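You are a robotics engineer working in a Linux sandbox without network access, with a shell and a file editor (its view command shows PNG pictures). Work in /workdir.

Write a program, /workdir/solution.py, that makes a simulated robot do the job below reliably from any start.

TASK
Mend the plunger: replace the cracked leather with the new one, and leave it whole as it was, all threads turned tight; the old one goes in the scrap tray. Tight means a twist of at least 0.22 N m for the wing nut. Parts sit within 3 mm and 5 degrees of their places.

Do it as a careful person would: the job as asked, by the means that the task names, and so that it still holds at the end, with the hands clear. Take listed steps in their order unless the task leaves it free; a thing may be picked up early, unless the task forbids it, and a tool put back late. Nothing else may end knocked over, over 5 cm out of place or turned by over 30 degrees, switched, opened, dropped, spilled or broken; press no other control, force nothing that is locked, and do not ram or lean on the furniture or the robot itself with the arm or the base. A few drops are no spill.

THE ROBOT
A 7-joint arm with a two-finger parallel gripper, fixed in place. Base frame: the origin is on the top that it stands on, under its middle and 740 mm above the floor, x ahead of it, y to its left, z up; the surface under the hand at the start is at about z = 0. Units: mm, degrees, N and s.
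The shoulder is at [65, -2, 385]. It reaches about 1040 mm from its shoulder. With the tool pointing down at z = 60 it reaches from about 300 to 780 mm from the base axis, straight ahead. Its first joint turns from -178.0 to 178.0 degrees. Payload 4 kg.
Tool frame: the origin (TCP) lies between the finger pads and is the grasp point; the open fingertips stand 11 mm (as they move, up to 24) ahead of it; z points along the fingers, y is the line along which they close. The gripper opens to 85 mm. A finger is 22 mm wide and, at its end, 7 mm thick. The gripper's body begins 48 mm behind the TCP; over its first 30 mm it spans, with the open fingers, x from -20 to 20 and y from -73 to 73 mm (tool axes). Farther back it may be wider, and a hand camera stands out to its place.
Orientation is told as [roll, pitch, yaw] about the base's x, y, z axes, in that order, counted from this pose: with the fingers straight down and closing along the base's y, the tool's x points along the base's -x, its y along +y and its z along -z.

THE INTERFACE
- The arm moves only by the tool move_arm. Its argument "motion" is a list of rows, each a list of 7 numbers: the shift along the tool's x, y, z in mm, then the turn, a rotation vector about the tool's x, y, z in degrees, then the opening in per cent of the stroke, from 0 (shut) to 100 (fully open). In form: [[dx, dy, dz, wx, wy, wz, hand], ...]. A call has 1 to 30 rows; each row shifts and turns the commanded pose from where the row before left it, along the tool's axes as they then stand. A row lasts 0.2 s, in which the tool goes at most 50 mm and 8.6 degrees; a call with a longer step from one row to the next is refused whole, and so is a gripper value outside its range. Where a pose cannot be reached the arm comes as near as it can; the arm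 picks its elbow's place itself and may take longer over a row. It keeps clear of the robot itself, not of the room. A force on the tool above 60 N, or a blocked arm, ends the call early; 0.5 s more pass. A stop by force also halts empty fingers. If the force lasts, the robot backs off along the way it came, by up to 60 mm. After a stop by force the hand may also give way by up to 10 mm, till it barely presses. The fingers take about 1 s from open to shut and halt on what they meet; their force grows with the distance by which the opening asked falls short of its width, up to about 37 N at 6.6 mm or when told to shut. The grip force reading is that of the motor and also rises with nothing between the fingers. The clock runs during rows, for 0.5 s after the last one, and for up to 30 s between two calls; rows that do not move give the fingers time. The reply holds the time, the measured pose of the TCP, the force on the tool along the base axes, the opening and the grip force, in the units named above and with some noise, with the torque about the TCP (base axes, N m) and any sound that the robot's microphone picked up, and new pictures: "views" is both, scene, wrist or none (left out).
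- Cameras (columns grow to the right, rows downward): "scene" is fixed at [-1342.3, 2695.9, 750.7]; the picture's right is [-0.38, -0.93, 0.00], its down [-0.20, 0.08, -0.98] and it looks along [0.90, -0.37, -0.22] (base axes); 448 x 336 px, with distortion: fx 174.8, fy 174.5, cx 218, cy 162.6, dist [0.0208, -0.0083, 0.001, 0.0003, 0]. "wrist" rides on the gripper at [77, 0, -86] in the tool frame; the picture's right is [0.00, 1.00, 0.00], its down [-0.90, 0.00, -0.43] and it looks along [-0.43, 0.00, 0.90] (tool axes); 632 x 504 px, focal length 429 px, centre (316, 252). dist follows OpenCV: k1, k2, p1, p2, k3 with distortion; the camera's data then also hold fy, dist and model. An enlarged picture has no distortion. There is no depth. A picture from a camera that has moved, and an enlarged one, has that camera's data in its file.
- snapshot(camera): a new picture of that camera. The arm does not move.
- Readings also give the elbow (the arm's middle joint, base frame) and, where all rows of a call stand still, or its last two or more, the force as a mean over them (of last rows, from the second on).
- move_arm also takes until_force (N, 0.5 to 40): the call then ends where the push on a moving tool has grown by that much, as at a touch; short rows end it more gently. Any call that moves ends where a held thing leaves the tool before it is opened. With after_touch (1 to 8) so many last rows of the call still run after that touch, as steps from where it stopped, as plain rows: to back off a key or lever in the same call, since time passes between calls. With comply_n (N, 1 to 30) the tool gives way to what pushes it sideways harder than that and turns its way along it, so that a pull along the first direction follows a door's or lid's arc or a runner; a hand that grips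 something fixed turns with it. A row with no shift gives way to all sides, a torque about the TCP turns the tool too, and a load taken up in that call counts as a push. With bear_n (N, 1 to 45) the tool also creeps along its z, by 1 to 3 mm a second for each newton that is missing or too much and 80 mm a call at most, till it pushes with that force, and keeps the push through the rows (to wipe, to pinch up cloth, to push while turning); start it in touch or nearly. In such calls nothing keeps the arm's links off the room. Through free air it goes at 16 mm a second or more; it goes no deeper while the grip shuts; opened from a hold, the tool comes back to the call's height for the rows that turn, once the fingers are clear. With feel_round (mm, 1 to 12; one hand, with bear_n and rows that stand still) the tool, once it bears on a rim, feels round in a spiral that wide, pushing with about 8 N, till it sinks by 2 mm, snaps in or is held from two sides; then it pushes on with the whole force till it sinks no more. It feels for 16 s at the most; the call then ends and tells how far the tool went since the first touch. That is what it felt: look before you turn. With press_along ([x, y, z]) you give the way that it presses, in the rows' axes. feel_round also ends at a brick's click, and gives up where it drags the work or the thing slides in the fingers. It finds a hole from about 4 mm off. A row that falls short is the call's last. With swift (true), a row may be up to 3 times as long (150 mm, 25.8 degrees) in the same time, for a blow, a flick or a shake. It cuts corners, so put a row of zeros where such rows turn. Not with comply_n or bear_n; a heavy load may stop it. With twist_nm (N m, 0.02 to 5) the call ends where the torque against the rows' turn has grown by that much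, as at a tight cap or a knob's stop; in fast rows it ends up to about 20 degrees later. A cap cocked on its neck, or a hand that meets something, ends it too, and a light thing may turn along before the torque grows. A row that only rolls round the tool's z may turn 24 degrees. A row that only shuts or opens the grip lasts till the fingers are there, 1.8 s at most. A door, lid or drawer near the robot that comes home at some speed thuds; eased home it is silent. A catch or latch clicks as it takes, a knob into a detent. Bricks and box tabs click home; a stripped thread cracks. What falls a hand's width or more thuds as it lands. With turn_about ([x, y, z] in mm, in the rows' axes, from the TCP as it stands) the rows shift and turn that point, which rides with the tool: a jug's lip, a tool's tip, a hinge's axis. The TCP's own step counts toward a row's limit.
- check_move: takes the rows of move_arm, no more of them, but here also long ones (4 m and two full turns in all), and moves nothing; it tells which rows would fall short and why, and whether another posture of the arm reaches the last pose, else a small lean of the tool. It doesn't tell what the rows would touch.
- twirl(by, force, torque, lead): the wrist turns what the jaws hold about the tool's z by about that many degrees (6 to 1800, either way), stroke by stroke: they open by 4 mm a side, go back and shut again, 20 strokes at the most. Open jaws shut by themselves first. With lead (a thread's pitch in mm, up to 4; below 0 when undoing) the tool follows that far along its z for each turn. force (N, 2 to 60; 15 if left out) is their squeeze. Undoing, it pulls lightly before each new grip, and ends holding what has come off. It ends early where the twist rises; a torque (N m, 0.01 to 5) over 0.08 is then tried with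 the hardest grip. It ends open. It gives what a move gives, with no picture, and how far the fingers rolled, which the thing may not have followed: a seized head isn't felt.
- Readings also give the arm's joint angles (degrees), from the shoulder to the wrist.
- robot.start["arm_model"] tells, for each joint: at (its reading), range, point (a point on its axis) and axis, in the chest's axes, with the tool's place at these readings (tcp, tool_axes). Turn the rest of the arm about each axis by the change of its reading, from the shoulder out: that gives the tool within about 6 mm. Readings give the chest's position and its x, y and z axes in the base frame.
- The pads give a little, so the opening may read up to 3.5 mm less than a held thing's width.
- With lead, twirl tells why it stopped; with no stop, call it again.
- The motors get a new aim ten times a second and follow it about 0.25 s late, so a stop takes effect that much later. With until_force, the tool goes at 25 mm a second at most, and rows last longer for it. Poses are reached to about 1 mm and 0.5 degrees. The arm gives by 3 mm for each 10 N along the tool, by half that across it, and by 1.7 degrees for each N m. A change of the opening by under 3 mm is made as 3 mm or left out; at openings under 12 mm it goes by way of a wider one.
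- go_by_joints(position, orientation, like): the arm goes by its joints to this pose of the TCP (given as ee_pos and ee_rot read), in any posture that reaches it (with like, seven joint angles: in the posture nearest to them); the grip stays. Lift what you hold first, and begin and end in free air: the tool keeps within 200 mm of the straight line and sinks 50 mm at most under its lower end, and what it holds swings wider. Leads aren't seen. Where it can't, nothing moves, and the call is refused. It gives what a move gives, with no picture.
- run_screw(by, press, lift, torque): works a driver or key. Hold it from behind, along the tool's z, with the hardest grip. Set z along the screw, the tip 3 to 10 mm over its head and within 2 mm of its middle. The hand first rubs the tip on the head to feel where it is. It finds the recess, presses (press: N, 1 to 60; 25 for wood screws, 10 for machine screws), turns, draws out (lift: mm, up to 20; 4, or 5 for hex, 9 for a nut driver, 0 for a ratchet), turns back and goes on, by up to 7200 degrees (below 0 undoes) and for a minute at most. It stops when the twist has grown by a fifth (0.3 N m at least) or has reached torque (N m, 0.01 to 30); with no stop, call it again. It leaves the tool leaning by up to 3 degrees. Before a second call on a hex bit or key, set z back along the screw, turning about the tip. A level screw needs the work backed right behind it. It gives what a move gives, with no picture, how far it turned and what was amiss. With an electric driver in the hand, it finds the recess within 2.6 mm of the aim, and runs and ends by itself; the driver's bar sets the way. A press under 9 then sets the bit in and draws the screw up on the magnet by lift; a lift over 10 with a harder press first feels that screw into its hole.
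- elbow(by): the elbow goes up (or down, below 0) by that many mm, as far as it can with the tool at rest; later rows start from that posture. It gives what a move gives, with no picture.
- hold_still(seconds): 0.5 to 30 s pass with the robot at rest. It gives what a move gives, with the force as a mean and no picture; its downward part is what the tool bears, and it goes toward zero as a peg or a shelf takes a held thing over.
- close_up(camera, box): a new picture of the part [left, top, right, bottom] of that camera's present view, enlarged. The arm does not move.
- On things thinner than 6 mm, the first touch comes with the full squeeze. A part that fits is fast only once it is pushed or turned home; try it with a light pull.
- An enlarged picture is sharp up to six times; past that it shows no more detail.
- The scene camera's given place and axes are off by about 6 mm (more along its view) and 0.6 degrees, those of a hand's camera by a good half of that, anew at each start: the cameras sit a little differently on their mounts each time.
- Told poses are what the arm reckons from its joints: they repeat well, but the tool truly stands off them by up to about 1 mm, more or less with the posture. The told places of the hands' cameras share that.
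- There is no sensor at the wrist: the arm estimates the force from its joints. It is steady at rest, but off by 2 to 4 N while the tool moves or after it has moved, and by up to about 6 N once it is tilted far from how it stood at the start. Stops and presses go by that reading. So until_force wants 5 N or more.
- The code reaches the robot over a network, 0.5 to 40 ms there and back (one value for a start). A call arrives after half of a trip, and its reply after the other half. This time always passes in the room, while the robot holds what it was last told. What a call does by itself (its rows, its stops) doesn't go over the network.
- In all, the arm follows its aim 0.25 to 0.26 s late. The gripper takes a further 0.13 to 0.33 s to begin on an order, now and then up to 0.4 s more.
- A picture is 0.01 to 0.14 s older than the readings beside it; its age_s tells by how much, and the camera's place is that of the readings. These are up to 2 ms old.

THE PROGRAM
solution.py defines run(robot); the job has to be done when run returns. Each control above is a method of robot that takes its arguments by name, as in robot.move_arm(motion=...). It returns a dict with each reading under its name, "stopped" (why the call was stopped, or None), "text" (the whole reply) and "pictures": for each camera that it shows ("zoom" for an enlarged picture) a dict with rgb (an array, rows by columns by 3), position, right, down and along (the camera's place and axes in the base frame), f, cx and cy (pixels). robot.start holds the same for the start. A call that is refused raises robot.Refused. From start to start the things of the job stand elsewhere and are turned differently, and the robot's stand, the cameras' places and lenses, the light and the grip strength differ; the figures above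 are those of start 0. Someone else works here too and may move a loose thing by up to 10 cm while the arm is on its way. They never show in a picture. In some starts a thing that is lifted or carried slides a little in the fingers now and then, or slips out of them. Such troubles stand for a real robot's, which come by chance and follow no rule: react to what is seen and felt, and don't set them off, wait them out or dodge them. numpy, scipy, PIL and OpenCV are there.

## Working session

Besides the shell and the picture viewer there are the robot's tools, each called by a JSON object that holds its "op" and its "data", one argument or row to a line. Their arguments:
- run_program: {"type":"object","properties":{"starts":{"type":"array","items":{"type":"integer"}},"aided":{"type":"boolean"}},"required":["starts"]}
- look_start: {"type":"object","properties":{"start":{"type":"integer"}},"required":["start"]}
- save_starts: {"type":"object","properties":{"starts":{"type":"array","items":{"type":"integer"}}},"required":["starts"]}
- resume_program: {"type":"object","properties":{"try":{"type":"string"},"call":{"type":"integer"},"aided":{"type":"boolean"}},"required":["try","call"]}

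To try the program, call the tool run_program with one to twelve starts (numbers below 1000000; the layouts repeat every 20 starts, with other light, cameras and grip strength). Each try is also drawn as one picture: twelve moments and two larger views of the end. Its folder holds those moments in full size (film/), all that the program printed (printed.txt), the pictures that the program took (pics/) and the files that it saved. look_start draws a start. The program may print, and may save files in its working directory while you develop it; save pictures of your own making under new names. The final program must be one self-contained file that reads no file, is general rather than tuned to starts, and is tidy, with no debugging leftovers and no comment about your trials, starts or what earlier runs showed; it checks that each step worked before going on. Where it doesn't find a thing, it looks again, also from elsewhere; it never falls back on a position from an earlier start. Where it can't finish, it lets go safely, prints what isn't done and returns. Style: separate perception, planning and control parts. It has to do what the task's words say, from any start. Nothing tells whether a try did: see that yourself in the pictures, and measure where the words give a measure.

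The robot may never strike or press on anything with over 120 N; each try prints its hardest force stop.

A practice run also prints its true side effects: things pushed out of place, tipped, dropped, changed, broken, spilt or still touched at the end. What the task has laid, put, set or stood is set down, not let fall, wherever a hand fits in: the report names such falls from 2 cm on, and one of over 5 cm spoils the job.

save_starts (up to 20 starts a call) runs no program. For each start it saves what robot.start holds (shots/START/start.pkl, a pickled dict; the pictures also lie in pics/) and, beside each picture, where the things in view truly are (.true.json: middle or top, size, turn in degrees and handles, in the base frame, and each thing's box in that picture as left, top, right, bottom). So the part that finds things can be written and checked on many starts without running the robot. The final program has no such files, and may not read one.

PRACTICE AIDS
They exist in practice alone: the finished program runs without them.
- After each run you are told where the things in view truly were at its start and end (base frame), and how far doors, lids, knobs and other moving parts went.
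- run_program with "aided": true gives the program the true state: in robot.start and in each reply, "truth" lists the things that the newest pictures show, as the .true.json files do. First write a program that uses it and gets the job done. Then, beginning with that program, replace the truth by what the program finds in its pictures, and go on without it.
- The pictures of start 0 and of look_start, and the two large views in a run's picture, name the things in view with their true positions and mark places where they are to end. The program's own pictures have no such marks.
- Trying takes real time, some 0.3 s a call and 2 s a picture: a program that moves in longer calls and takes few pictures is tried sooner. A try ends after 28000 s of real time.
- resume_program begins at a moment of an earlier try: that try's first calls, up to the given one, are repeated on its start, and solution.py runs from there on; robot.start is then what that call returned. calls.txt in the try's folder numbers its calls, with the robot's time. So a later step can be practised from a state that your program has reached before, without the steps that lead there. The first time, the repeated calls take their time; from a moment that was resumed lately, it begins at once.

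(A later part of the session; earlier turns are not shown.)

```bash
cd /workdir; wc -l dev/p*.py; cut -c1-210 runs/016_start9/log.txt | awk 'NR<45 || NR>95' | head -190
```

```text
  121 dev/p0_head.py
  235 dev/p1_see.py
  183 dev/p2_things.py
  205 dev/p3_plan.py
  111 dev/p4_ctl.py
  449 dev/p5_job.py
   77 dev/p9_dev.py
 1381 total
   0.0 > survey
   1.2   > sweep (70, 45, 20, -5, -30) 26
   1.2     jump P([191.02 524.81 528.95] tilt 154.0 yaw 70) [77.79 12.68 -0.01 75.16  3.71 66.42 -8.48]  -> False [415.4, 239.1, 480.0] [0.0, 0.0, 0.0] F[-0.3, -0.3, 0.1] Mz -0.24 gap 85.2/0 J[20, 17, -20, 74, 
  15.1   = find_leaflet #5 P([476.51  16.46   0.  ] tilt 0.0 yaw 163)  0.3s
  15.1 > measure_plunger
  15.1   > reach . the plunger
  21.1     travel P([447.41 278.59 300.  ] tilt 160.0 yaw 32)  -> True [448.4, 279.9, 300.9] [0.1, 20.2, -148.0] F[0.5, -0.2, -0.6] Mz 0.22 gap 85.2/0 J[42, 17, 7, 111, -1, 32, -3]
  39.0   = calibrate #10 (P([-0.78 -2.84  1.06] tilt 0.1 yaw -0), P([450.59 279.72   0.  ] tilt 0.0 yaw 0)) [-0.78 -2.84  1.06  0.04 -0.07 -0.19] 0.3s
  39.0 > unscrew_nut
  40.9   grip 59.00  -> None [447.4, 278.5, 204.8] [-0.1, -0.1, -148.2] F[-1.3, -0.3, -0.9] Mz 0.01 gap 59.3/0 J[39, 36, 6, 97, -5, 48, 0]
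  40.9   = part_on_stud #11 wing nut (P([450.65 279.76 143.37] tilt 0.0 yaw -6), 0.75)  TRUE [450.0, 280.0] z0 143.0 yaw 180.0 tilt 0 0.0s
  41.9   roll -37.65  -> False [447.1, 279.1, 204.1] [-0.1, 0.1, 173.7] F[0.9, 0.8, -0.7] Mz 0.15 gap 59.3/0 J[58, 39, 35, 98, -27, 52, -18]
  42.5   > lower_empty P([450.59 279.72 169.37] tilt 180.0 yaw -6)
  44.5     approach P([450.59 279.72 169.37] tilt 180.0 yaw -6)  -> False [450.0, 279.6, 169.1] [0.3, -0.1, 174.4] F[0.7, -0.8, 0.6] Mz -0.03 gap 59.3/0 J[56, 42, 32, 99, -29, 48, -16]
  50.6   grip 0.00  -> None [450.6, 280.0, 169.0] [0.0, -0.3, 174.2] F[0.1, -0.8, 1.4] Mz -0.09 gap 20.9/42 J[56, 42, 32, 98, -29, 48, -16]
  52.9   roll 127.75 0.53 {'rate': 15} -> False [449.8, 280.7, 169.1] [0.0, 0.0, -58.1] F[-2.9, 1.4, -0.7] Mz -0.06 gap 20.4/42 J[34, 40, -2, 98, 2, 43, 85]
  54.6   grip 59.00  -> None [450.6, 280.0, 170.1] [0.0, 0.0, -58.0] F[0.0, -0.4, -0.4] Mz -0.05 gap 59.5/0 J[34, 39, -2, 98, 2, 43, 85]
  57.7   roll -180.14 {'rate': 23} -> False [450.9, 280.8, 170.3] [-0.3, -0.2, 121.4] F[-0.2, 1.1, -0.8] Mz 0.03 gap 59.5/0 J[73, 55, 66, 100, -56, 64, -47]
  57.7   = part_on_stud #12 wing nut (P([450.56 279.62 144.13] tilt 0.0 yaw -80), 0.68)  TRUE [450.0, 280.0] z0 143.0 yaw -77.0 tilt 0 0.0s
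  58.6   roll -21.24  -> False [450.5, 280.2, 169.9] [0.3, -0.2, 100.3] F[0.3, -1.8, 0.5] Mz 0.13 gap 59.5/0 J[73, 57, 68, 99, -58, 67, -67]
  60.5   grip 0.00  -> None [450.2, 279.9, 170.2] [0.1, -0.4, 100.4] F[0.0, -1.5, 1.6] Mz 0.06 gap 20.9/42 J[74, 58, 69, 100, -59, 68, -66]
  63.6   roll 201.75 0.84 {'rate': 20} -> False [450.1, 280.2, 170.9] [0.1, 0.3, -57.9] F[-3.4, -1.1, -0.5] Mz 0.05 gap 20.9/42 J[5, 52, -53, 97, 49, 57, 46]
  65.1   grip 59.00  -> None [450.5, 280.0, 171.0] [0.1, 0.3, -57.9] F[-1.0, 0.3, 0.1] Mz 0.04 gap 58.8/0 J[5, 52, -53, 97, 49, 57, 47]
  67.8   roll -180.24 {'rate': 23} -> False [451.2, 280.8, 171.8] [-0.4, -0.2, 121.7] F[-0.4, -0.5, 0.3] Mz 0.01 gap 58.8/0 J[66, 48, 50, 99, -44, 55, -56]
  67.8   = part_on_stud #13 wing nut (P([450.31 279.49 144.69] tilt 0.0 yaw -55), 0.75)  TRUE [450.0, 280.0] z0 144.0 yaw 125.0 tilt 0 0.0s
  72.1   grip 0.00  -> None [450.5, 279.7, 170.7] [-0.2, 0.2, 124.8] F[-0.7, 0.2, 1.0] Mz -0.16 gap 20.9/42 J[66, 47, 49, 99, -43, 54, -54]
  74.8   roll 176.75 0.74 {'rate': 20} -> False [449.6, 280.6, 171.5] [0.2, -0.1, -58.0] F[-2.7, 1.3, -1.0] Mz -0.03 gap 20.9/42 J[4, 53, -54, 97, 50, 58, 45]
  76.5   grip 59.00  -> None [450.5, 280.0, 171.5] [0.4, -0.5, -58.5] F[0.4, -0.4, 0.3] Mz 0.02 gap 58.8/0 J[5, 52, -54, 97, 50, 58, 45]
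  79.3   roll -179.64 {'rate': 23} -> False [450.0, 280.7, 171.9] [-0.1, 0.4, 121.6] F[0.2, 0.5, -0.7] Mz -0.03 gap 58.8/0 J[66, 48, 51, 99, -44, 55, -57]
  79.3   = part_on_stud #14 wing nut (P([450.57 279.75 146.29] tilt 0.0 yaw -58), 0.72)  TRUE [450.0, 280.0] z0 145.0 yaw -59.0 tilt 0 0.0s
  82.7   grip 0.00  -> None [450.1, 279.9, 172.4] [-0.2, -0.2, 122.2] F[-1.5, -1.5, 1.1] Mz -0.03 gap 20.9/42 J[66, 47, 50, 99, -44, 55, -56]
  85.2   roll 179.75 0.75 {'rate': 20} -> False [449.9, 280.0, 173.2] [0.4, 0.0, -57.5] F[-4.6, 2.9, 0.3] Mz -0.03 gap 20.9/41 J[-1, 62, -70, 97, 63, 70, 37]
  87.6   grip 59.00  -> None [449.9, 279.9, 173.3] [0.5, 0.1, -57.2] F[-1.2, -0.1, 0.7] Mz -0.07 gap 58.8/0 J[-1, 62, -70, 97, 63, 69, 37]
  91.0   roll -180.91 {'rate': 23} -> False [450.9, 278.5, 172.7] [-0.2, -0.2, 121.3] F[0.5, -0.9, 0.4] Mz -0.18 gap 58.8/0 J[68, 50, 56, 99, -48, 58, -53]
  91.0   = part_on_stud #15 wing nut (P([450.53 279.61 146.46] tilt 0.0 yaw -59), 0.77)  TRUE [450.0, 280.0] z0 146.0 yaw 121.0 tilt 0 0.0s
  95.3   grip 0.00  -> None [450.0, 280.4, 172.4] [0.1, -0.2, 121.0] F[-0.3, 1.1, -0.4] Mz -0.04 gap 20.9/42 J[68, 50, 55, 99, -48, 58, -54]
  98.1   roll 180.75 0.75 {'rate': 20} -> False [450.2, 279.7, 173.2] [0.1, 0.0, -58.1] F[-2.3, -0.1, -0.9] Mz 0.05 gap 20.9/42 J[5, 52, -53, 96, 48, 57, 46]
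  99.8   grip 59.00  -> None [449.7, 280.1, 173.1] [0.1, 0.1, -58.1] F[0.6, -1.0, 0.0] Mz 0.07 gap 58.8/0 J[5, 52, -53, 97, 48, 57, 46]
 102.7   roll -179.98 {'rate': 23} -> False [449.9, 280.5, 173.5] [-0.1, 0.1, 121.5] F[-0.3, 1.0, 0.3] Mz -0.01 gap 58.8/0 J[66, 47, 50, 99, -44, 55, -57]
 102.7   = part_on_stud #16 wing nut (P([450.58 279.7  147.06] tilt 0.0 yaw -57), 0.79)  TRUE [450.0, 280.0] z0 146.0 yaw -58.0 tilt 0 0.0s
 106.7   grip 0.00  -> None [450.3, 279.7, 173.3] [0.0, 0.1, 123.0] F[-1.8, 1.1, 0.0] Mz 0.03 gap 20.9/42 J[66, 47, 50, 99, -43, 55, -56]
 109.3   roll 178.75 0.74 {'rate': 20} -> False [449.8, 280.6, 174.3] [0.2, -0.1, -57.8] F[-3.1, 2.5, -0.7] Mz -0.21 gap 20.9/42 J[-1, 62, -71, 96, 63, 70, 36]
 111.8   grip 59.00  -> None [449.8, 280.5, 174.3] [0.3, 0.0, -57.5] F[1.4, 0.1, 0.2] Mz -0.07 gap 58.8/0 J[-1, 62, -70, 96, 63, 70, 37]
 114.7   roll -180.55 {'rate': 23} -> False [450.0, 279.8, 173.6] [-0.1, 0.0, 121.1] F[-0.2, -0.9, -0.1] Mz 0.0 gap 58.8/0 J[69, 50, 56, 99, -48, 58, -54]
 201.8 > take_off_stud valve cage
 201.8   > straighten
 201.8   > reach . the valve cage 63.00
 205.7     travel P([450.59 279.72 205.  ] tilt 180.0 yaw 32)  -> True [450.2, 279.6, 204.7] [0.0, 0.3, -148.4] F[0.1, 0.8, 0.9] Mz -0.11 gap 62.9/0 J[15, 40, -33, 96, 27, 51, -27]
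 205.7   > lower_empty P([450.59 279.72 138.  ] tilt 180.0 yaw 32)
 209.0     approach P([450.59 279.72 138.  ] tilt 180.0 yaw 32)  -> False [450.1, 280.4, 137.1] [-0.1, -0.2, -147.7] F[0.2, 0.0, -0.1] Mz 0.05 gap 62.9/0 J[18, 47, -28, 98, 30, 43, -29]
 211.4   grip 0.00  -> None [450.5, 279.8, 138.9] [0.1, -0.1, -148.3] F[1.2, 0.8, -0.1] Mz -0.03 gap 44.4/41 J[18, 47, -28, 98, 30, 43, -30]
 211.4   > lift_off_stud
 213.9     = part_in_hand #28 valve cage (P([ 0.09  0.55 31.18] tilt 179.7 yaw 32), 0.79) slide [0.2, -0.0, 0.6, -0.7] world P([450.48 278.56 179.32] tilt 0.2 yaw 0) TRUE [450.0, 279.0] z0 179.0 yaw 180.0 tilt 
 213.9 > park
 213.9   > reach . a free spot 57.00
 216.6     travel P([609.7  280.58 101.18] tilt 179.7 yaw 32)  -> True [610.7, 281.4, 101.2] [0.2, 0.0, -148.3] F[-0.7, 1.3, 0.1] Mz 0.09 gap 44.4/40 J[15, 64, -28, 65, 30, 58, -13]
 216.6   > lower_onto [610. 280.   0.]
 216.6     = part_in_hand #29 valve cage (P([-0.18  0.35 30.83] tilt 179.7 yaw 32), 0.85) slide [-0.1, -0.3, -0.2, -0.4] world P([610.79 280.92  70.37] tilt 0.2 yaw 0) TRUE [611.0, 281.0] z0 69.0 yaw 180.0 tilt
 220.0       ~ stopped in row 7: the force on the tool changed by as much as was asked; the commanded pose now lies on the row's line, as far along as the tool got
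 220.0     approach P([610.   280.55  26.83] tilt 179.7 yaw 32)  -> True [610.4, 280.7, 31.9] [0.1, -0.2, -148.3] F[0.3, -0.6, 0.3] Mz -0.19 gap 44.4/40 J[15, 70, -27, 65, 32, 52, -14]
 220.0     = part_in_hand #30 valve cage (P([ 0.4   0.84 30.67] tilt 179.6 yaw 32), 0.84) slide [0.2, 0.6, 0.5, -0.2] world P([611.12 280.1    1.23] tilt 0.2 yaw 0) TRUE [610.0, 280.0] z0 0.0 yaw -180.0 tilt 0 
 220.0   > let_go 95
 221.5     grip 57.00  -> None [610.1, 279.9, 32.0] [0.1, -0.2, -148.3] F[1.2, -0.2, -0.1] Mz -0.21 gap 56.9/0 J[15, 70, -27, 65, 32, 52, -15]
 223.0 > take_off_stud brass ring
 223.0   > straighten
 223.0   > reach . the brass ring 63.00
 225.6     travel P([450.59 279.72 205.  ] tilt 180.0 yaw 32)  -> True [449.9, 280.2, 205.0] [0.2, 0.0, -148.3] F[0.0, -0.2, 0.9] Mz -0.24 gap 62.9/0 J[16, 40, -32, 95, 26, 52, -26]
 225.6   > lower_empty P([450.59 279.72 117.5 ] tilt 180.0 yaw 32)
 229.7     approach P([450.59 279.72 117.5 ] tilt 180.0 yaw 32)  -> False [450.5, 280.3, 116.3] [0.1, -0.2, -148.3] F[1.1, 0.2, 0.6] Mz -0.1 gap 62.9/0 J[18, 49, -28, 98, 33, 41, -32]
 233.1   grip 0.00  -> None [450.1, 279.5, 117.3] [0.1, 0.2, -148.4] F[0.7, 1.5, -0.8] Mz -0.17 gap 44.9/42 J[18, 49, -28, 99, 33, 40, -32]
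 233.1   > lift_off_stud
 236.2     = part_in_hand #31 brass ring (P([ 0.12  0.81 37.45] tilt 179.8 yaw 32), 0.86) slide [0.3, -0.3, 0.8, -0.9] world P([451.02 278.92 180.35] tilt 0.4 yaw 0) TRUE [451.0, 279.0] z0 179.0 yaw -180.0 tilt
 236.2 > park
 236.2   > reach . a free spot 57.00
 240.0     travel P([279.46 410.73 107.45] tilt 179.8 yaw 32)  -> True [279.7, 411.3, 107.8] [0.4, -0.3, -148.3] F[0.4, -0.5, -1.7] Mz -0.13 gap 44.9/41 J[46, 48, -25, 101, 32, 38, -57]
 240.0   > lower_onto [280. 410.   0.]
 240.0     = part_in_hand #32 brass ring (P([ 0.33  0.49 37.7 ] tilt 179.7 yaw 32), 0.88) slide [0.2, 0.2, -0.3, 0.2] world P([280.21 410.73  70.11] tilt 0.3 yaw 0) TRUE [280.0, 411.0] z0 69.0 yaw -180.0 tilt 0
 243.4       ~ stopped in row 7: the force on the tool changed by as much as was asked; the commanded pose now lies on the row's line, as far along as the tool got
 243.4     approach P([279.53 410.41  33.7 ] tilt 179.7 yaw 32)  -> True [279.7, 411.5, 38.4] [0.1, -0.3, -148.3] F[-0.3, 0.3, -1.7] Mz -0.28 gap 44.9/41 J[49, 56, -20, 102, 35, 29, -60]
 243.4     = part_in_hand #33 brass ring (P([ 0.78  0.75 37.28] tilt 179.4 yaw 32), 0.94) slide [0.3, 0.5, 0.3, -0.4] world P([280.62 411.12   1.12] tilt 0.3 yaw 0) TRUE [280.0, 411.0] z0 0.0 yaw -180.0 tilt 0 
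 243.4   > let_go 95
 244.7     grip 57.00  -> None [279.2, 410.7, 38.4] [0.1, -0.3, -148.3] F[0.3, -0.3, 1.0] Mz -0.31 gap 57.1/0 J[49, 56, -19, 102, 35, 29, -60]
 246.0 > take_off_stud cracked leather
 246.0   > straighten
 246.0   > reach . the cracked leather 76
 249.3     travel P([449.91 276.8  205.  ] tilt 142.0 yaw 77)  -> True [450.4, 277.0, 203.9] [0.2, 38.0, -103.0] F[-0.4, -0.4, 1.0] Mz -0.2 gap 76.3/0 J[-24, 51, -59, 121, 60, 10, 4]
 250.0   > lower_empty P([449.91 276.8   99.5 ] tilt 142.0 yaw 77)
 254.9     approach P([449.91 276.8   99.5 ] tilt 142.0 yaw 77)  -> False [449.6, 276.8, 97.7] [-0.1, 37.9, -103.3] F[-0.5, 0.8, 2.0] Mz 0.01 gap 76.3/0 J[-4, 54, -26, 123, 56, -17, 11]
 259.0   grip 49  -> None [449.7, 277.2, 99.5] [0.2, 38.4, -102.6] F[0.5, -0.2, 0.6] Mz 0.03 gap 52.8/15 J[-4, 54, -25, 123, 58, -18, 10]
 259.0   > lift_off_stud
 262.3     = part_in_hand #34 cracked leather (P([-11.75   0.7   20.01] tilt 143.2 yaw 80), 0.71) slide [1.6, 1.4, 0.7, -0.8] world P([451.86 279.57 179.53] tilt 1.6 yaw 0) TRUE [451.0, 279.0] z0 178.0 yaw 179.
 262.3 > scrap
 262.3   > find_tray
 262.3     > look_at [209.36 273.15   0.  ] 330
 262.3       > reach . a viewpoint
 268.5           raise_elbow  -> None [345.5, 169.4, 170.8] [-0.1, 38.0, -37.6] F[0.9, 0.9, -1.7] Mz 0.0 gap 52.8/14 J[-9, 46, -24, 107, -13, 56, 141]
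 268.5         travel P([346.45 168.07 170.61] tilt 142.0 yaw 143)  -> True [345.5, 169.4, 170.8] [-0.1, 38.0, -37.6] F[0.9, 0.9, -1.7] Mz 0.0 gap 52.8/14 J[-9, 46, -24, 107, -13, 56, 141]
 268.5   > reach . the tray 70.00
 268.5     travel P([205.93 285.16  83.05] tilt 143.2 yaw -66)  -> False [345.5, 169.4, 170.8] [-0.1, 38.0, -37.6] F[0.9, 0.9, -1.7] Mz 0.0 gap 52.8/14 J[-9, 46, -24, 107, -13, 56, 141]
 271.1     travel P([207.21 279.92  83.05] tilt 143.2 yaw 129)  -> True [207.9, 279.6, 84.2] [0.4, 36.7, -51.0] F[1.5, -1.0, -0.9] Mz -0.16 gap 52.8/15 J[-2, 62, -39, 134, -32, 2, 138]
 271.1   > lower_onto [206.23 282.46   4.  ]
 271.1     = part_in_hand #36 cracked leather (P([-12.01   0.    19.96] tilt 143.0 yaw 80), 0.82) slide [-0.1, -0.3, -0.7, -0.0] world P([206.57 281.47  61.02] tilt 0.3 yaw 52) TRUE [206.0, 282.0] z0 59.0 yaw -
 274.1       ~ stopped in row 7: the force on the tool changed by as much as was asked; the commanded pose now lies on the row's line, as far along as the tool got
 274.1     approach P([207.63 280.5   23.17] tilt 143.0 yaw 129)  -> True [207.9, 280.2, 28.3] [0.3, 37.3, -51.0] F[1.1, 0.8, 0.7] Mz 0.03 gap 52.8/15 J[-2, 73, -37, 131, -27, -4, 140]
 274.1     = part_in_hand #37 cracked leather (P([-11.53  -0.13  19.77] tilt 144.4 yaw 80), 0.82) slide [1.4, 0.5, -0.1, -0.2] world P([206.11 282.36   5.59] tilt 1.7 yaw 52) TRUE [206.0, 282.0] z0 4.0 yaw -129
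 274.1   > let_go 110
 275.5     grip 70.00  -> None [207.9, 280.2, 28.3] [0.3, 37.3, -51.0] F[0.8, 0.7, 0.1] Mz 0.03 gap 70.1/0 J[-2, 73, -37, 131, -27, -4, 140]
 277.3 > pick_up new leather
 277.3   > straighten
 277.3   > reach . the new leather 81.00
 284.0       raise_elbow  -> None [509.6, 429.6, 96.2] [0.0, 38.2, -154.8] F[-0.7, -1.3, -0.1] Mz -0.12 gap 81.1/0 J[40, 55, -17, 106, -56, -32, 40]
 284.0     travel P([510.35 428.88  95.  ] tilt 142.0 yaw 25)  -> True [509.6, 429.6, 96.2] [0.0, 38.2, -154.8] F[-0.7, -1.3, -0.1] Mz -0.12 gap 81.1/0 J[40, 55, -17, 106, -56, -32, 40]
 284.0   = settle_part #38 new leather (P([514.37 433.24   0.84] tilt 0.0 yaw 0), 0.99)  TRUE [513.0, 434.0] z0 0.0 yaw -55.0 tilt 0 0.0s
 285.0   > lower_empty P([511.65 431.97  24.5 ] tilt 142.0 yaw 25)
 287.3     approach P([511.65 431.97  24.5 ] tilt 142.0 yaw 25)  -> False [511.6, 432.8, 24.9] [0.3, 37.8, -155.1] F[-0.9, -1.5, 1.0] Mz 0.15 gap 81.1/0 J[40, 65, -17, 102, -49, -36, 34]
 289.4   = settle_part #39 new leather (P([514.02 433.34   1.53] tilt 0.0 yaw 0), 1.00)  TRUE [513.0, 434.0] z0 0.0 yaw -55.0 tilt 0 0.1s
 291.7   grip 49  -> None [512.0, 431.4, 24.2] [-0.1, 37.6, -154.9] F[-0.8, -1.3, 1.0] Mz 0.16 gap 52.3/15 J[40, 65, -17, 103, -48, -36, 34]
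 293.2   = part_in_hand #40 new leather (P([-10.97   0.43  19.91] tilt 144.6 yaw 30), 0.87) slide [2.2, 0.8, 0.4, 0.3] world P([514.89 432.41  56.63] tilt 2.2 yaw -0) TRUE [514.0, 432.0] z0 55.0 yaw -55.0 tilt 
 293.2 > slide_on 75
 293.2   > reach . the stud
 296.1     travel P([447.98 279.99 199.58] tilt 144.6 yaw 2)  -> True [447.2, 279.9, 199.0] [0.0, 35.7, -178.1] F[0.1, 0.8, 1.1] Mz -0.14 gap 52.3/14 J[46, 33, -9, 125, -86, -32, 41]
 296.1   = part_in_hand #41 new leather (P([-10.12   0.71  19.99] tilt 146.1 yaw 30), 0.79) slide [1.5, 0.9, 0.3, 0.1] world P([450.67 279.3  176.86] tilt 1.8 yaw -23) TRUE [450.0, 280.0] z0 174.0 yaw -78.0 til
 298.2   > work_down 75
 299.9       ~ stopped in row 6: the force on the tool changed by as much as was asked; the commanded pose now lies on the row's line, as far along as the tool got
 299.9     approach P([447.9  280.5   94.24] tilt 146.2 yaw 2)  -> True [447.9, 280.0, 163.7] [-0.4, 33.6, -178.5] F[0.4, -1.3, 2.9] Mz -0.02 gap 52.3/15 J[45, 38, -9, 125, -78, -30, 34]
 299.9     = part_in_hand #42 new leather (P([-9.64  0.66 20.02] tilt 147.1 yaw 29), 0.72) slide [1.0, 0.5, -0.1, 0.0] world P([450.96 279.56 141.68] tilt 0.7 yaw -24) TRUE [450.0, 280.0] z0 137.0 yaw -78.0 til
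 303.0     press_down . 8  -> None [448.2, 280.3, 163.5] [-0.4, 34.0, -178.8] F[0.1, -2.0, 7.9] Mz -0.11 gap 52.3/15 J[46, 38, -7, 125, -78, -30, 33]
 304.0       ~ stopped in row 2: the force on the tool changed by as much as was asked; the commanded pose now lies on the row's line, as far along as the tool got
 304.0     approach P([448.2  280.3   93.99] tilt 146.0 yaw 1)  -> True [448.0, 280.1, 163.0] [-0.5, 34.1, -178.9] F[-0.1, -0.9, 2.0] Mz -0.06 gap 52.3/14 J[47, 38, -7, 125, -78, -30, 32]
 304.0     = part_in_hand #43 new leather (P([-10.8    0.78  19.44] tilt 142.6 yaw 31), 0.72) slide [-4.5, -1.2, 0.1, -0.6] world P([449.97 279.53 140.85] tilt 3.3 yaw -24) TRUE [450.0, 280.0] z0 137.0 yaw -78.
 314.0       ~ the tool went since the first touch: [-0.1, -0.1, -64.1] | stopped in row 5: it sank and bears again, or is held from two sides; the commanded pose is now the measured one
 314.0     press_down . 6 {'feel_round': 2} -> None [448.2, 280.0, 99.0] [-0.6, 34.4, -178.8] F[0.8, -0.3, 2.7] Mz -0.08 gap 52.3/15 J[45, 49, -10, 126, -62, -37, 15]
 315.0       ~ stopped in row 1: the force on the tool changed by as much as was asked; the commanded pose now lies on the row's line, as far along as the tool got
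 315.0     approach P([448.2  280.    94.14] tilt 145.6 yaw 1)  -> True [448.2, 280.0, 98.8] [-0.6, 34.4, -178.9] F[0.9, -0.2, 1.7] Mz -0.11 gap 52.3/15 J[45, 49, -10, 126, -61, -37, 15]
 315.0     = part_in_hand #44 new leather (P([-10.02   0.67  19.19] tilt 146.9 yaw 30), 0.68) slide [4.3, 0.8, -0.1, -0.2] world P([450.78 279.59  77.3 ] tilt 1.3 yaw -24) TRUE [450.0, 280.0] z0 75.0 yaw -78.0 
 318.2     press_down . 8  -> None [448.7, 280.2, 98.3] [-0.5, 34.5, -179.0] F[-1.6, -0.4, 8.2] Mz -0.14 gap 52.3/16 J[46, 49, -8, 126, -61, -36, 14]
 319.3       ~ stopped in row 1: the force on the tool changed by as much as was asked; the commanded pose now lies on the row's line, as far along as the tool got
 319.3     approach P([448.7  280.2   93.49] tilt 145.5 yaw 1)  -> True [449.0, 280.2, 97.8] [-0.6, 34.6, -179.0] F[1.3, -0.8, 0.7] Mz 0.02 gap 52.3/14 J[46, 49, -8, 126, -61, -36, 14]
 319.3     = part_in_hand #45 new leather (P([-9.11  0.72 18.17] tilt 147.9 yaw 29), 0.67) slide [1.0, 0.9, 0.1, -1.0] world P([451.83 279.72  77.66] tilt 2.5 yaw -24) TRUE [450.0, 280.0] z0 75.0 yaw -78.0 tilt
 336.7       ~ the tool went since the first touch: [0.4, 0.3, -1.0]
 336.7     press_down . 6 {'feel_round': 2} -> None [449.2, 280.4, 96.8] [0.1, 34.3, -177.7] F[-1.9, -1.8, 6.6] Mz 0.0 gap 56.9/32 J[48, 49, -5, 125, -60, -34, 13]
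 337.6       ~ stopped in row 1: the force on the tool changed by as much as was asked; the commanded pose now lies on the row's line, as far along as the tool got
 337.6     approach P([449.2  280.4   92.14] tilt 145.7 yaw 2)  -> True [448.9, 280.7, 96.8] [0.2, 34.3, -178.3] F[0.4, -1.2, 1.4] Mz 0.03 gap 56.9/32 J[48, 49, -5, 125, -61, -34, 14]
 337.6     = part_in_hand #46 new leather (P([-9.06  0.54 17.02] tilt 147.9 yaw 29), 0.68) slide [0.0, 0.1, -0.2, -1.1] world P([451.03 280.17  77.64] tilt 2.3 yaw -24) TRUE [450.0, 280.0] z0 75.0 yaw -78.0 til
 341.0     press_down . 8  -> None [450.1, 279.7, 96.6] [-0.1, 34.5, -178.8] F[0.2, -0.7, 7.1] Mz -0.07 gap 56.9/32 J[49, 49, -3, 125, -60, -33, 12]
 342.1       ~ stopped in row 2: the force on the tool changed by as much as was asked; the commanded pose now lies on the row's line, as far along as the tool got
 342.1     approach P([450.1  279.7   91.16] tilt 145.5 yaw 1)  -> True [449.5, 279.4, 96.5] [-0.2, 34.6, -178.8] F[0.0, 0.7, 2.3] Mz -0.1 gap 56.9/32 J[49, 49, -4, 125, -60, -33, 11]
 342.1     = part_in_hand #47 new leather (P([-9.23  0.67 16.86] tilt 147.9 yaw 29), 0.67) slide [0.0, -0.2, 0.1, -0.2] world P([451.49 278.83  77.37] tilt 2.5 yaw -24) TRUE [450.0, 279.0] z0 75.0 yaw -78.0 til
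 359.6       ~ the tool went since the first touch: [0.8, -0.2, -0.1]
 359.6     press_down . 6 {'feel_round': 2} -> None [450.0, 280.2, 96.5] [-0.1, 34.6, 179.9] F[-2.5, -1.3, 6.6] Mz 0.27 gap 56.9/31 J[52, 48, 0, 125, -61, -31, 10]
 362.5   = part_in_hand #48 new leather (P([-9.57  0.75 16.8 ] tilt 147.2 yaw 29), 0.78) slide [-0.7, -0.3, 0.1, -0.1] world P([451.31 277.11 166.62] tilt 1.3 yaw -24) TRUE [451.0, 278.0] z0 164.0 yaw -78.0 til
 364.6   > work_down 75
 369.0       ~ stopped in row 18: the force on the tool changed by as much as was asked; the commanded pose now lies on the row's line, as far along as the tool got
 369.0     approach P([449.9  280.7   91.32] tilt 147.5 yaw 1)  -> True [450.3, 279.9, 97.2] [-0.7, 32.6, -178.7] F[0.2, -0.4, 2.4] Mz 0.01 gap 56.9/31 J[50, 47, 0, 125, -59, -28, 11]
 369.0     = part_in_hand #49 new leather (P([-9.02  0.48 16.64] tilt 148.5 yaw 29), 0.66) slide [1.3, 0.6, -0.3, -0.2] world P([451.67 279.65  78.32] tilt 1.1 yaw -24) TRUE [451.0, 280.0] z0 75.0 yaw -77.0 til
 372.3     press_down . 8  -> None [450.0, 279.1, 97.0] [-0.7, 33.0, -179.0] F[1.9, -0.5, 5.8] Mz -0.15 gap 56.9/32 J[51, 48, 1, 125, -58, -28, 10]
 373.3       ~ stopped in row 2: the force on the tool changed by as much as was asked; the commanded pose now lies on the row's line, as far along as the tool got
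 373.3     approach P([450.   279.1   90.87] tilt 147.0 yaw 1)  -> True [449.7, 279.0, 96.9] [-0.7, 33.1, -179.1] F[0.6, 0.4, 2.9] Mz -0.15 gap 56.9/32 J[52, 48, 1, 125, -58, -28, 9]
 373.3     = part_in_hand #50 new leather (P([-8.81  0.55 17.09] tilt 148.0 yaw 29), 0.62) slide [-0.5, 0.2, 0.1, 0.4] world P([451.66 278.68  77.77] tilt 1.2 yaw -24) TRUE [450.0, 279.0] z0 75.0 yaw -78.0 tilt
 390.8       ~ the tool went since the first touch: [-1.0, 0.1, -0.5]
 390.8     press_down . 6 {'feel_round': 2} -> None [449.5, 279.8, 96.5] [-0.1, 33.5, -179.0] F[0.4, 0.7, 6.5] Mz -0.15 gap 56.9/33 J[54, 48, 3, 125, -58, -27, 8]
 391.9       ~ stopped in row 2: the force on the tool changed by as much as was asked; the commanded pose now lies on the row's line, as far along as the tool got
 391.9     approach P([449.5  279.8   91.11] tilt 146.5 yaw 1)  -> True [448.7, 279.7, 96.5] [-0.5, 33.7, -178.3] F[1.9, 1.9, 1.2] Mz -0.13 gap 56.9/31 J[53, 48, 2, 126, -56, -28, 7]
 391.9     = part_in_hand #51 new leather (P([-8.97  0.62 16.89] tilt 148.1 yaw 29), 0.63) slide [0.0, -0.2, 0.1, -0.2] world P([450.62 279.28  77.47] tilt 1.8 yaw -23) TRUE [449.0, 279.0] z0 75.0 yaw -77.0 til
 395.0     press_down . 8  -> None [449.1, 279.5, 96.4] [-0.1, 33.7, -178.3] F[1.2, -0.2, 7.3] Mz 0.06 gap 56.9/32 J[54, 48, 4, 125, -56, -28, 7]
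 396.0       ~ stopped in row 2: the force on the tool changed by as much as was asked; the commanded pose now lies on the row's line, as far along as the tool got
 396.0     approach P([449.1  279.5   91.03] tilt 146.3 yaw 2)  -> True [449.0, 279.5, 96.4] [-0.3, 33.8, -178.4] F[1.9, 1.9, 2.5] Mz 0.03 gap 56.9/32 J[54, 48, 4, 126, -56, -28, 6]
 396.0     = part_in_hand #52 new leather (P([-8.99  0.7  16.91] tilt 148.6 yaw 29), 0.63) slide [0.5, -0.0, 0.1, 0.0] world P([450.95 278.94  77.34] tilt 2.4 yaw -23) TRUE [450.0, 279.0] z0 75.0 yaw -77.0 tilt
 413.5       ~ the tool went since the first touch: [1.1, 0.2, 0.1]
 413.5     press_down . 6 {'feel_round': 2} -> None [450.1, 279.5, 96.7] [-0.1, 33.1, -177.2] F[-0.5, 2.1, 3.9] Mz -0.13 gap 56.9/32 J[54, 48, 5, 126, -54, -26, 6]
 414.5       ~ stopped in row 2: the force on the tool changed by as much as was asked; the commanded pose now lies on the row's line, as far along as the tool got
 414.5     approach P([450.1  279.5   91.08] tilt 146.9 yaw 3)  -> True [449.9, 279.3, 96.7] [-0.1, 33.1, -177.3] F[-1.1, 0.8, 2.1] Mz -0.01 gap 56.9/32 J[54, 48, 5, 125, -54, -26, 6]
 414.5     = part_in_hand #53 new leather (P([-9.02  0.45 17.19] tilt 148.4 yaw 29), 0.64) slide [-0.2, -0.0, -0.2, 0.3] world P([451.75 278.97  77.37] tilt 1.5 yaw -22) TRUE [451.0, 279.0] z0 75.0 yaw -76.0 ti
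 417.8     press_down . 8  -> None [450.2, 279.7, 96.5] [-0.1, 33.4, -177.8] F[-2.2, 1.2, 7.2] Mz 0.23 gap 56.9/32 J[55, 48, 6, 125, -54, -26, 5]
 418.9       ~ stopped in row 2: the force on the tool changed by as much as was asked; the commanded pose now lies on the row's line, as far along as the tool got
 418.9     approach P([450.2  279.7   91.32] tilt 146.6 yaw 2)  -> True [449.9, 279.3, 96.6] [-0.1, 33.3, -177.7] F[-0.8, 1.0, 2.7] Mz 0.19 gap 56.9/32 J[55, 48, 6, 125, -54, -25, 5]
 418.9     = part_in_hand #54 new leather (P([-9.08  0.4  16.88] tilt 148.1 yaw 29), 0.60) slide [-0.3, -0.1, -0.0, -0.3] world P([451.59 279.    77.51] tilt 1.4 yaw -23) TRUE [451.0, 279.0] z0 75.0 yaw -77.0 t
 436.2       ~ the tool went since the first touch: [0.0, 1.2, 0.0]
 436.2     press_down . 6 {'feel_round': 2} -> None [450.1, 280.6, 96.4] [0.1, 33.6, -178.7] F[-2.3, -2.7, 6.9] Mz -0.09 gap 56.9/32 J[58, 48, 8, 125, -55, -24, 5]
 439.1   = part_in_hand #55 new leather (P([-8.84  0.47 16.81] tilt 148.6 yaw 29), 0.80) slide [0.5, 0.2, 0.1, -0.1] world P([452.6  281.13 166.6 ] tilt 2.0 yaw -23) TRUE [451.0, 282.0] z0 164.0 yaw -77.0 tilt 
 441.3   > work_down 75
 445.8       ~ stopped in row 19: the force on the tool changed by as much as was asked; the commanded pose now lies on the row's line, as far along as the tool got
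 445.8     approach P([449.4  280.3   90.96] tilt 148.7 yaw 2)  -> True [450.1, 279.9, 96.9] [-0.3, 31.6, -178.4] F[-0.5, -0.6, 1.8] Mz -0.05 gap 56.9/32 J[88, 63, 57, 126, -120, 25, 59]
 445.8     = part_in_hand #56 new leather (P([-9.17  0.48 16.97] tilt 149.2 yaw 29), 0.59) slide [0.6, -0.3, 0.0, 0.2] world P([451.19 279.54  77.64] tilt 0.9 yaw -23) TRUE [450.0, 280.0] z0 75.0 yaw -77.0 tilt
 449.1     press_down . 8  -> None [450.1, 279.8, 96.8] [0.1, 31.7, -178.5] F[1.5, -0.5, 8.2] Mz -0.15 gap 56.9/32 J[89, 63, 58, 125, -118, 25, 56]
 450.2       ~ stopped in row 2: the force on the tool changed by as much as was asked; the commanded pose now lies on the row's line, as far along as the tool got
 450.2     approach P([450.1  279.8   91.26] tilt 148.3 yaw 2)  -> True [450.0, 280.0, 96.4] [-0.1, 31.9, -178.7] F[1.3, 0.0, 2.8] Mz -0.02 gap 56.9/32 J[89, 64, 58, 125, -119, 25, 56]
 450.2     = part_in_hand #57 new leather (P([-8.91  0.32 16.73] tilt 150.1 yaw 28), 0.63) slide [0.9, 0.3, -0.2, -0.2] world P([451.29 279.73  77.49] tilt 2.0 yaw -24) TRUE [450.0, 280.0] z0 75.0 yaw -78.0 til
 467.7       ~ the tool went since the first touch: [0.9, -0.2, -0.1]
 467.7     press_down . 6 {'feel_round': 2} -> None [450.9, 280.0, 96.5] [-0.1, 31.7, -179.6] F[-1.0, -0.1, 6.9] Mz -0.1 gap 56.9/32 J[89, 64, 58, 125, -116, 25, 53]
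```

```bash
cd /workdir; ls; ls dev runs; cat dev/build.sh; wc -l dev/p*.py
```

```text
__pycache__
dev
pics
runs
shots
solution.py
start0
dev:
build.sh
data.py
e1.py
e10.py
e10q.py
e11.py
e12.py
e2.py
e3.py
e4.py
e5.py
e6.py
e7.py
e8.py
e9.py
last.sh
lib.py
m.png
m0.png
m1.png
mk.sh
mont.py
p0_head.py
p1_see.py
p2_things.py
p3_plan.py
p4_ctl.py
p5_job.py
p9_dev.py
t1.py
t10.py
t11.py
t2.py
t3.py
t4.py
t5.py
t6.py
t7.py
t8.py
t9.py

runs:
002_start1
003_start9
004_start9
005_start9
006_start9
007_start9
008_start9
009_start9
010_start9
011_start9
012_start0
012_start1
012_start2
012_start3
012_start4
012_start5
012_start6
012_start7
012_start8
012_start9
013_start10
013_start11
013_start12
013_start13
013_start14
013_start15
013_start16
013_start17
013_start18
013_start19
014_start9
015_start9
016_start9
#!/bin/bash
# dev/build.sh [final]
cd /workdir; if [ "$1" = final ]; then cat dev/p[0-5]_*.py > solution.py; else cat dev/p[0-5]_*.py dev/p9_dev.py $2 > solution.py; fi; python3 -m py_compile solution.py && wc -l solution.py
  121 dev/p0_head.py
  235 dev/p1_see.py
  183 dev/p2_things.py
  205 dev/p3_plan.py
  111 dev/p4_ctl.py
  449 dev/p5_job.py
   77 dev/p9_dev.py
 1381 total
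```

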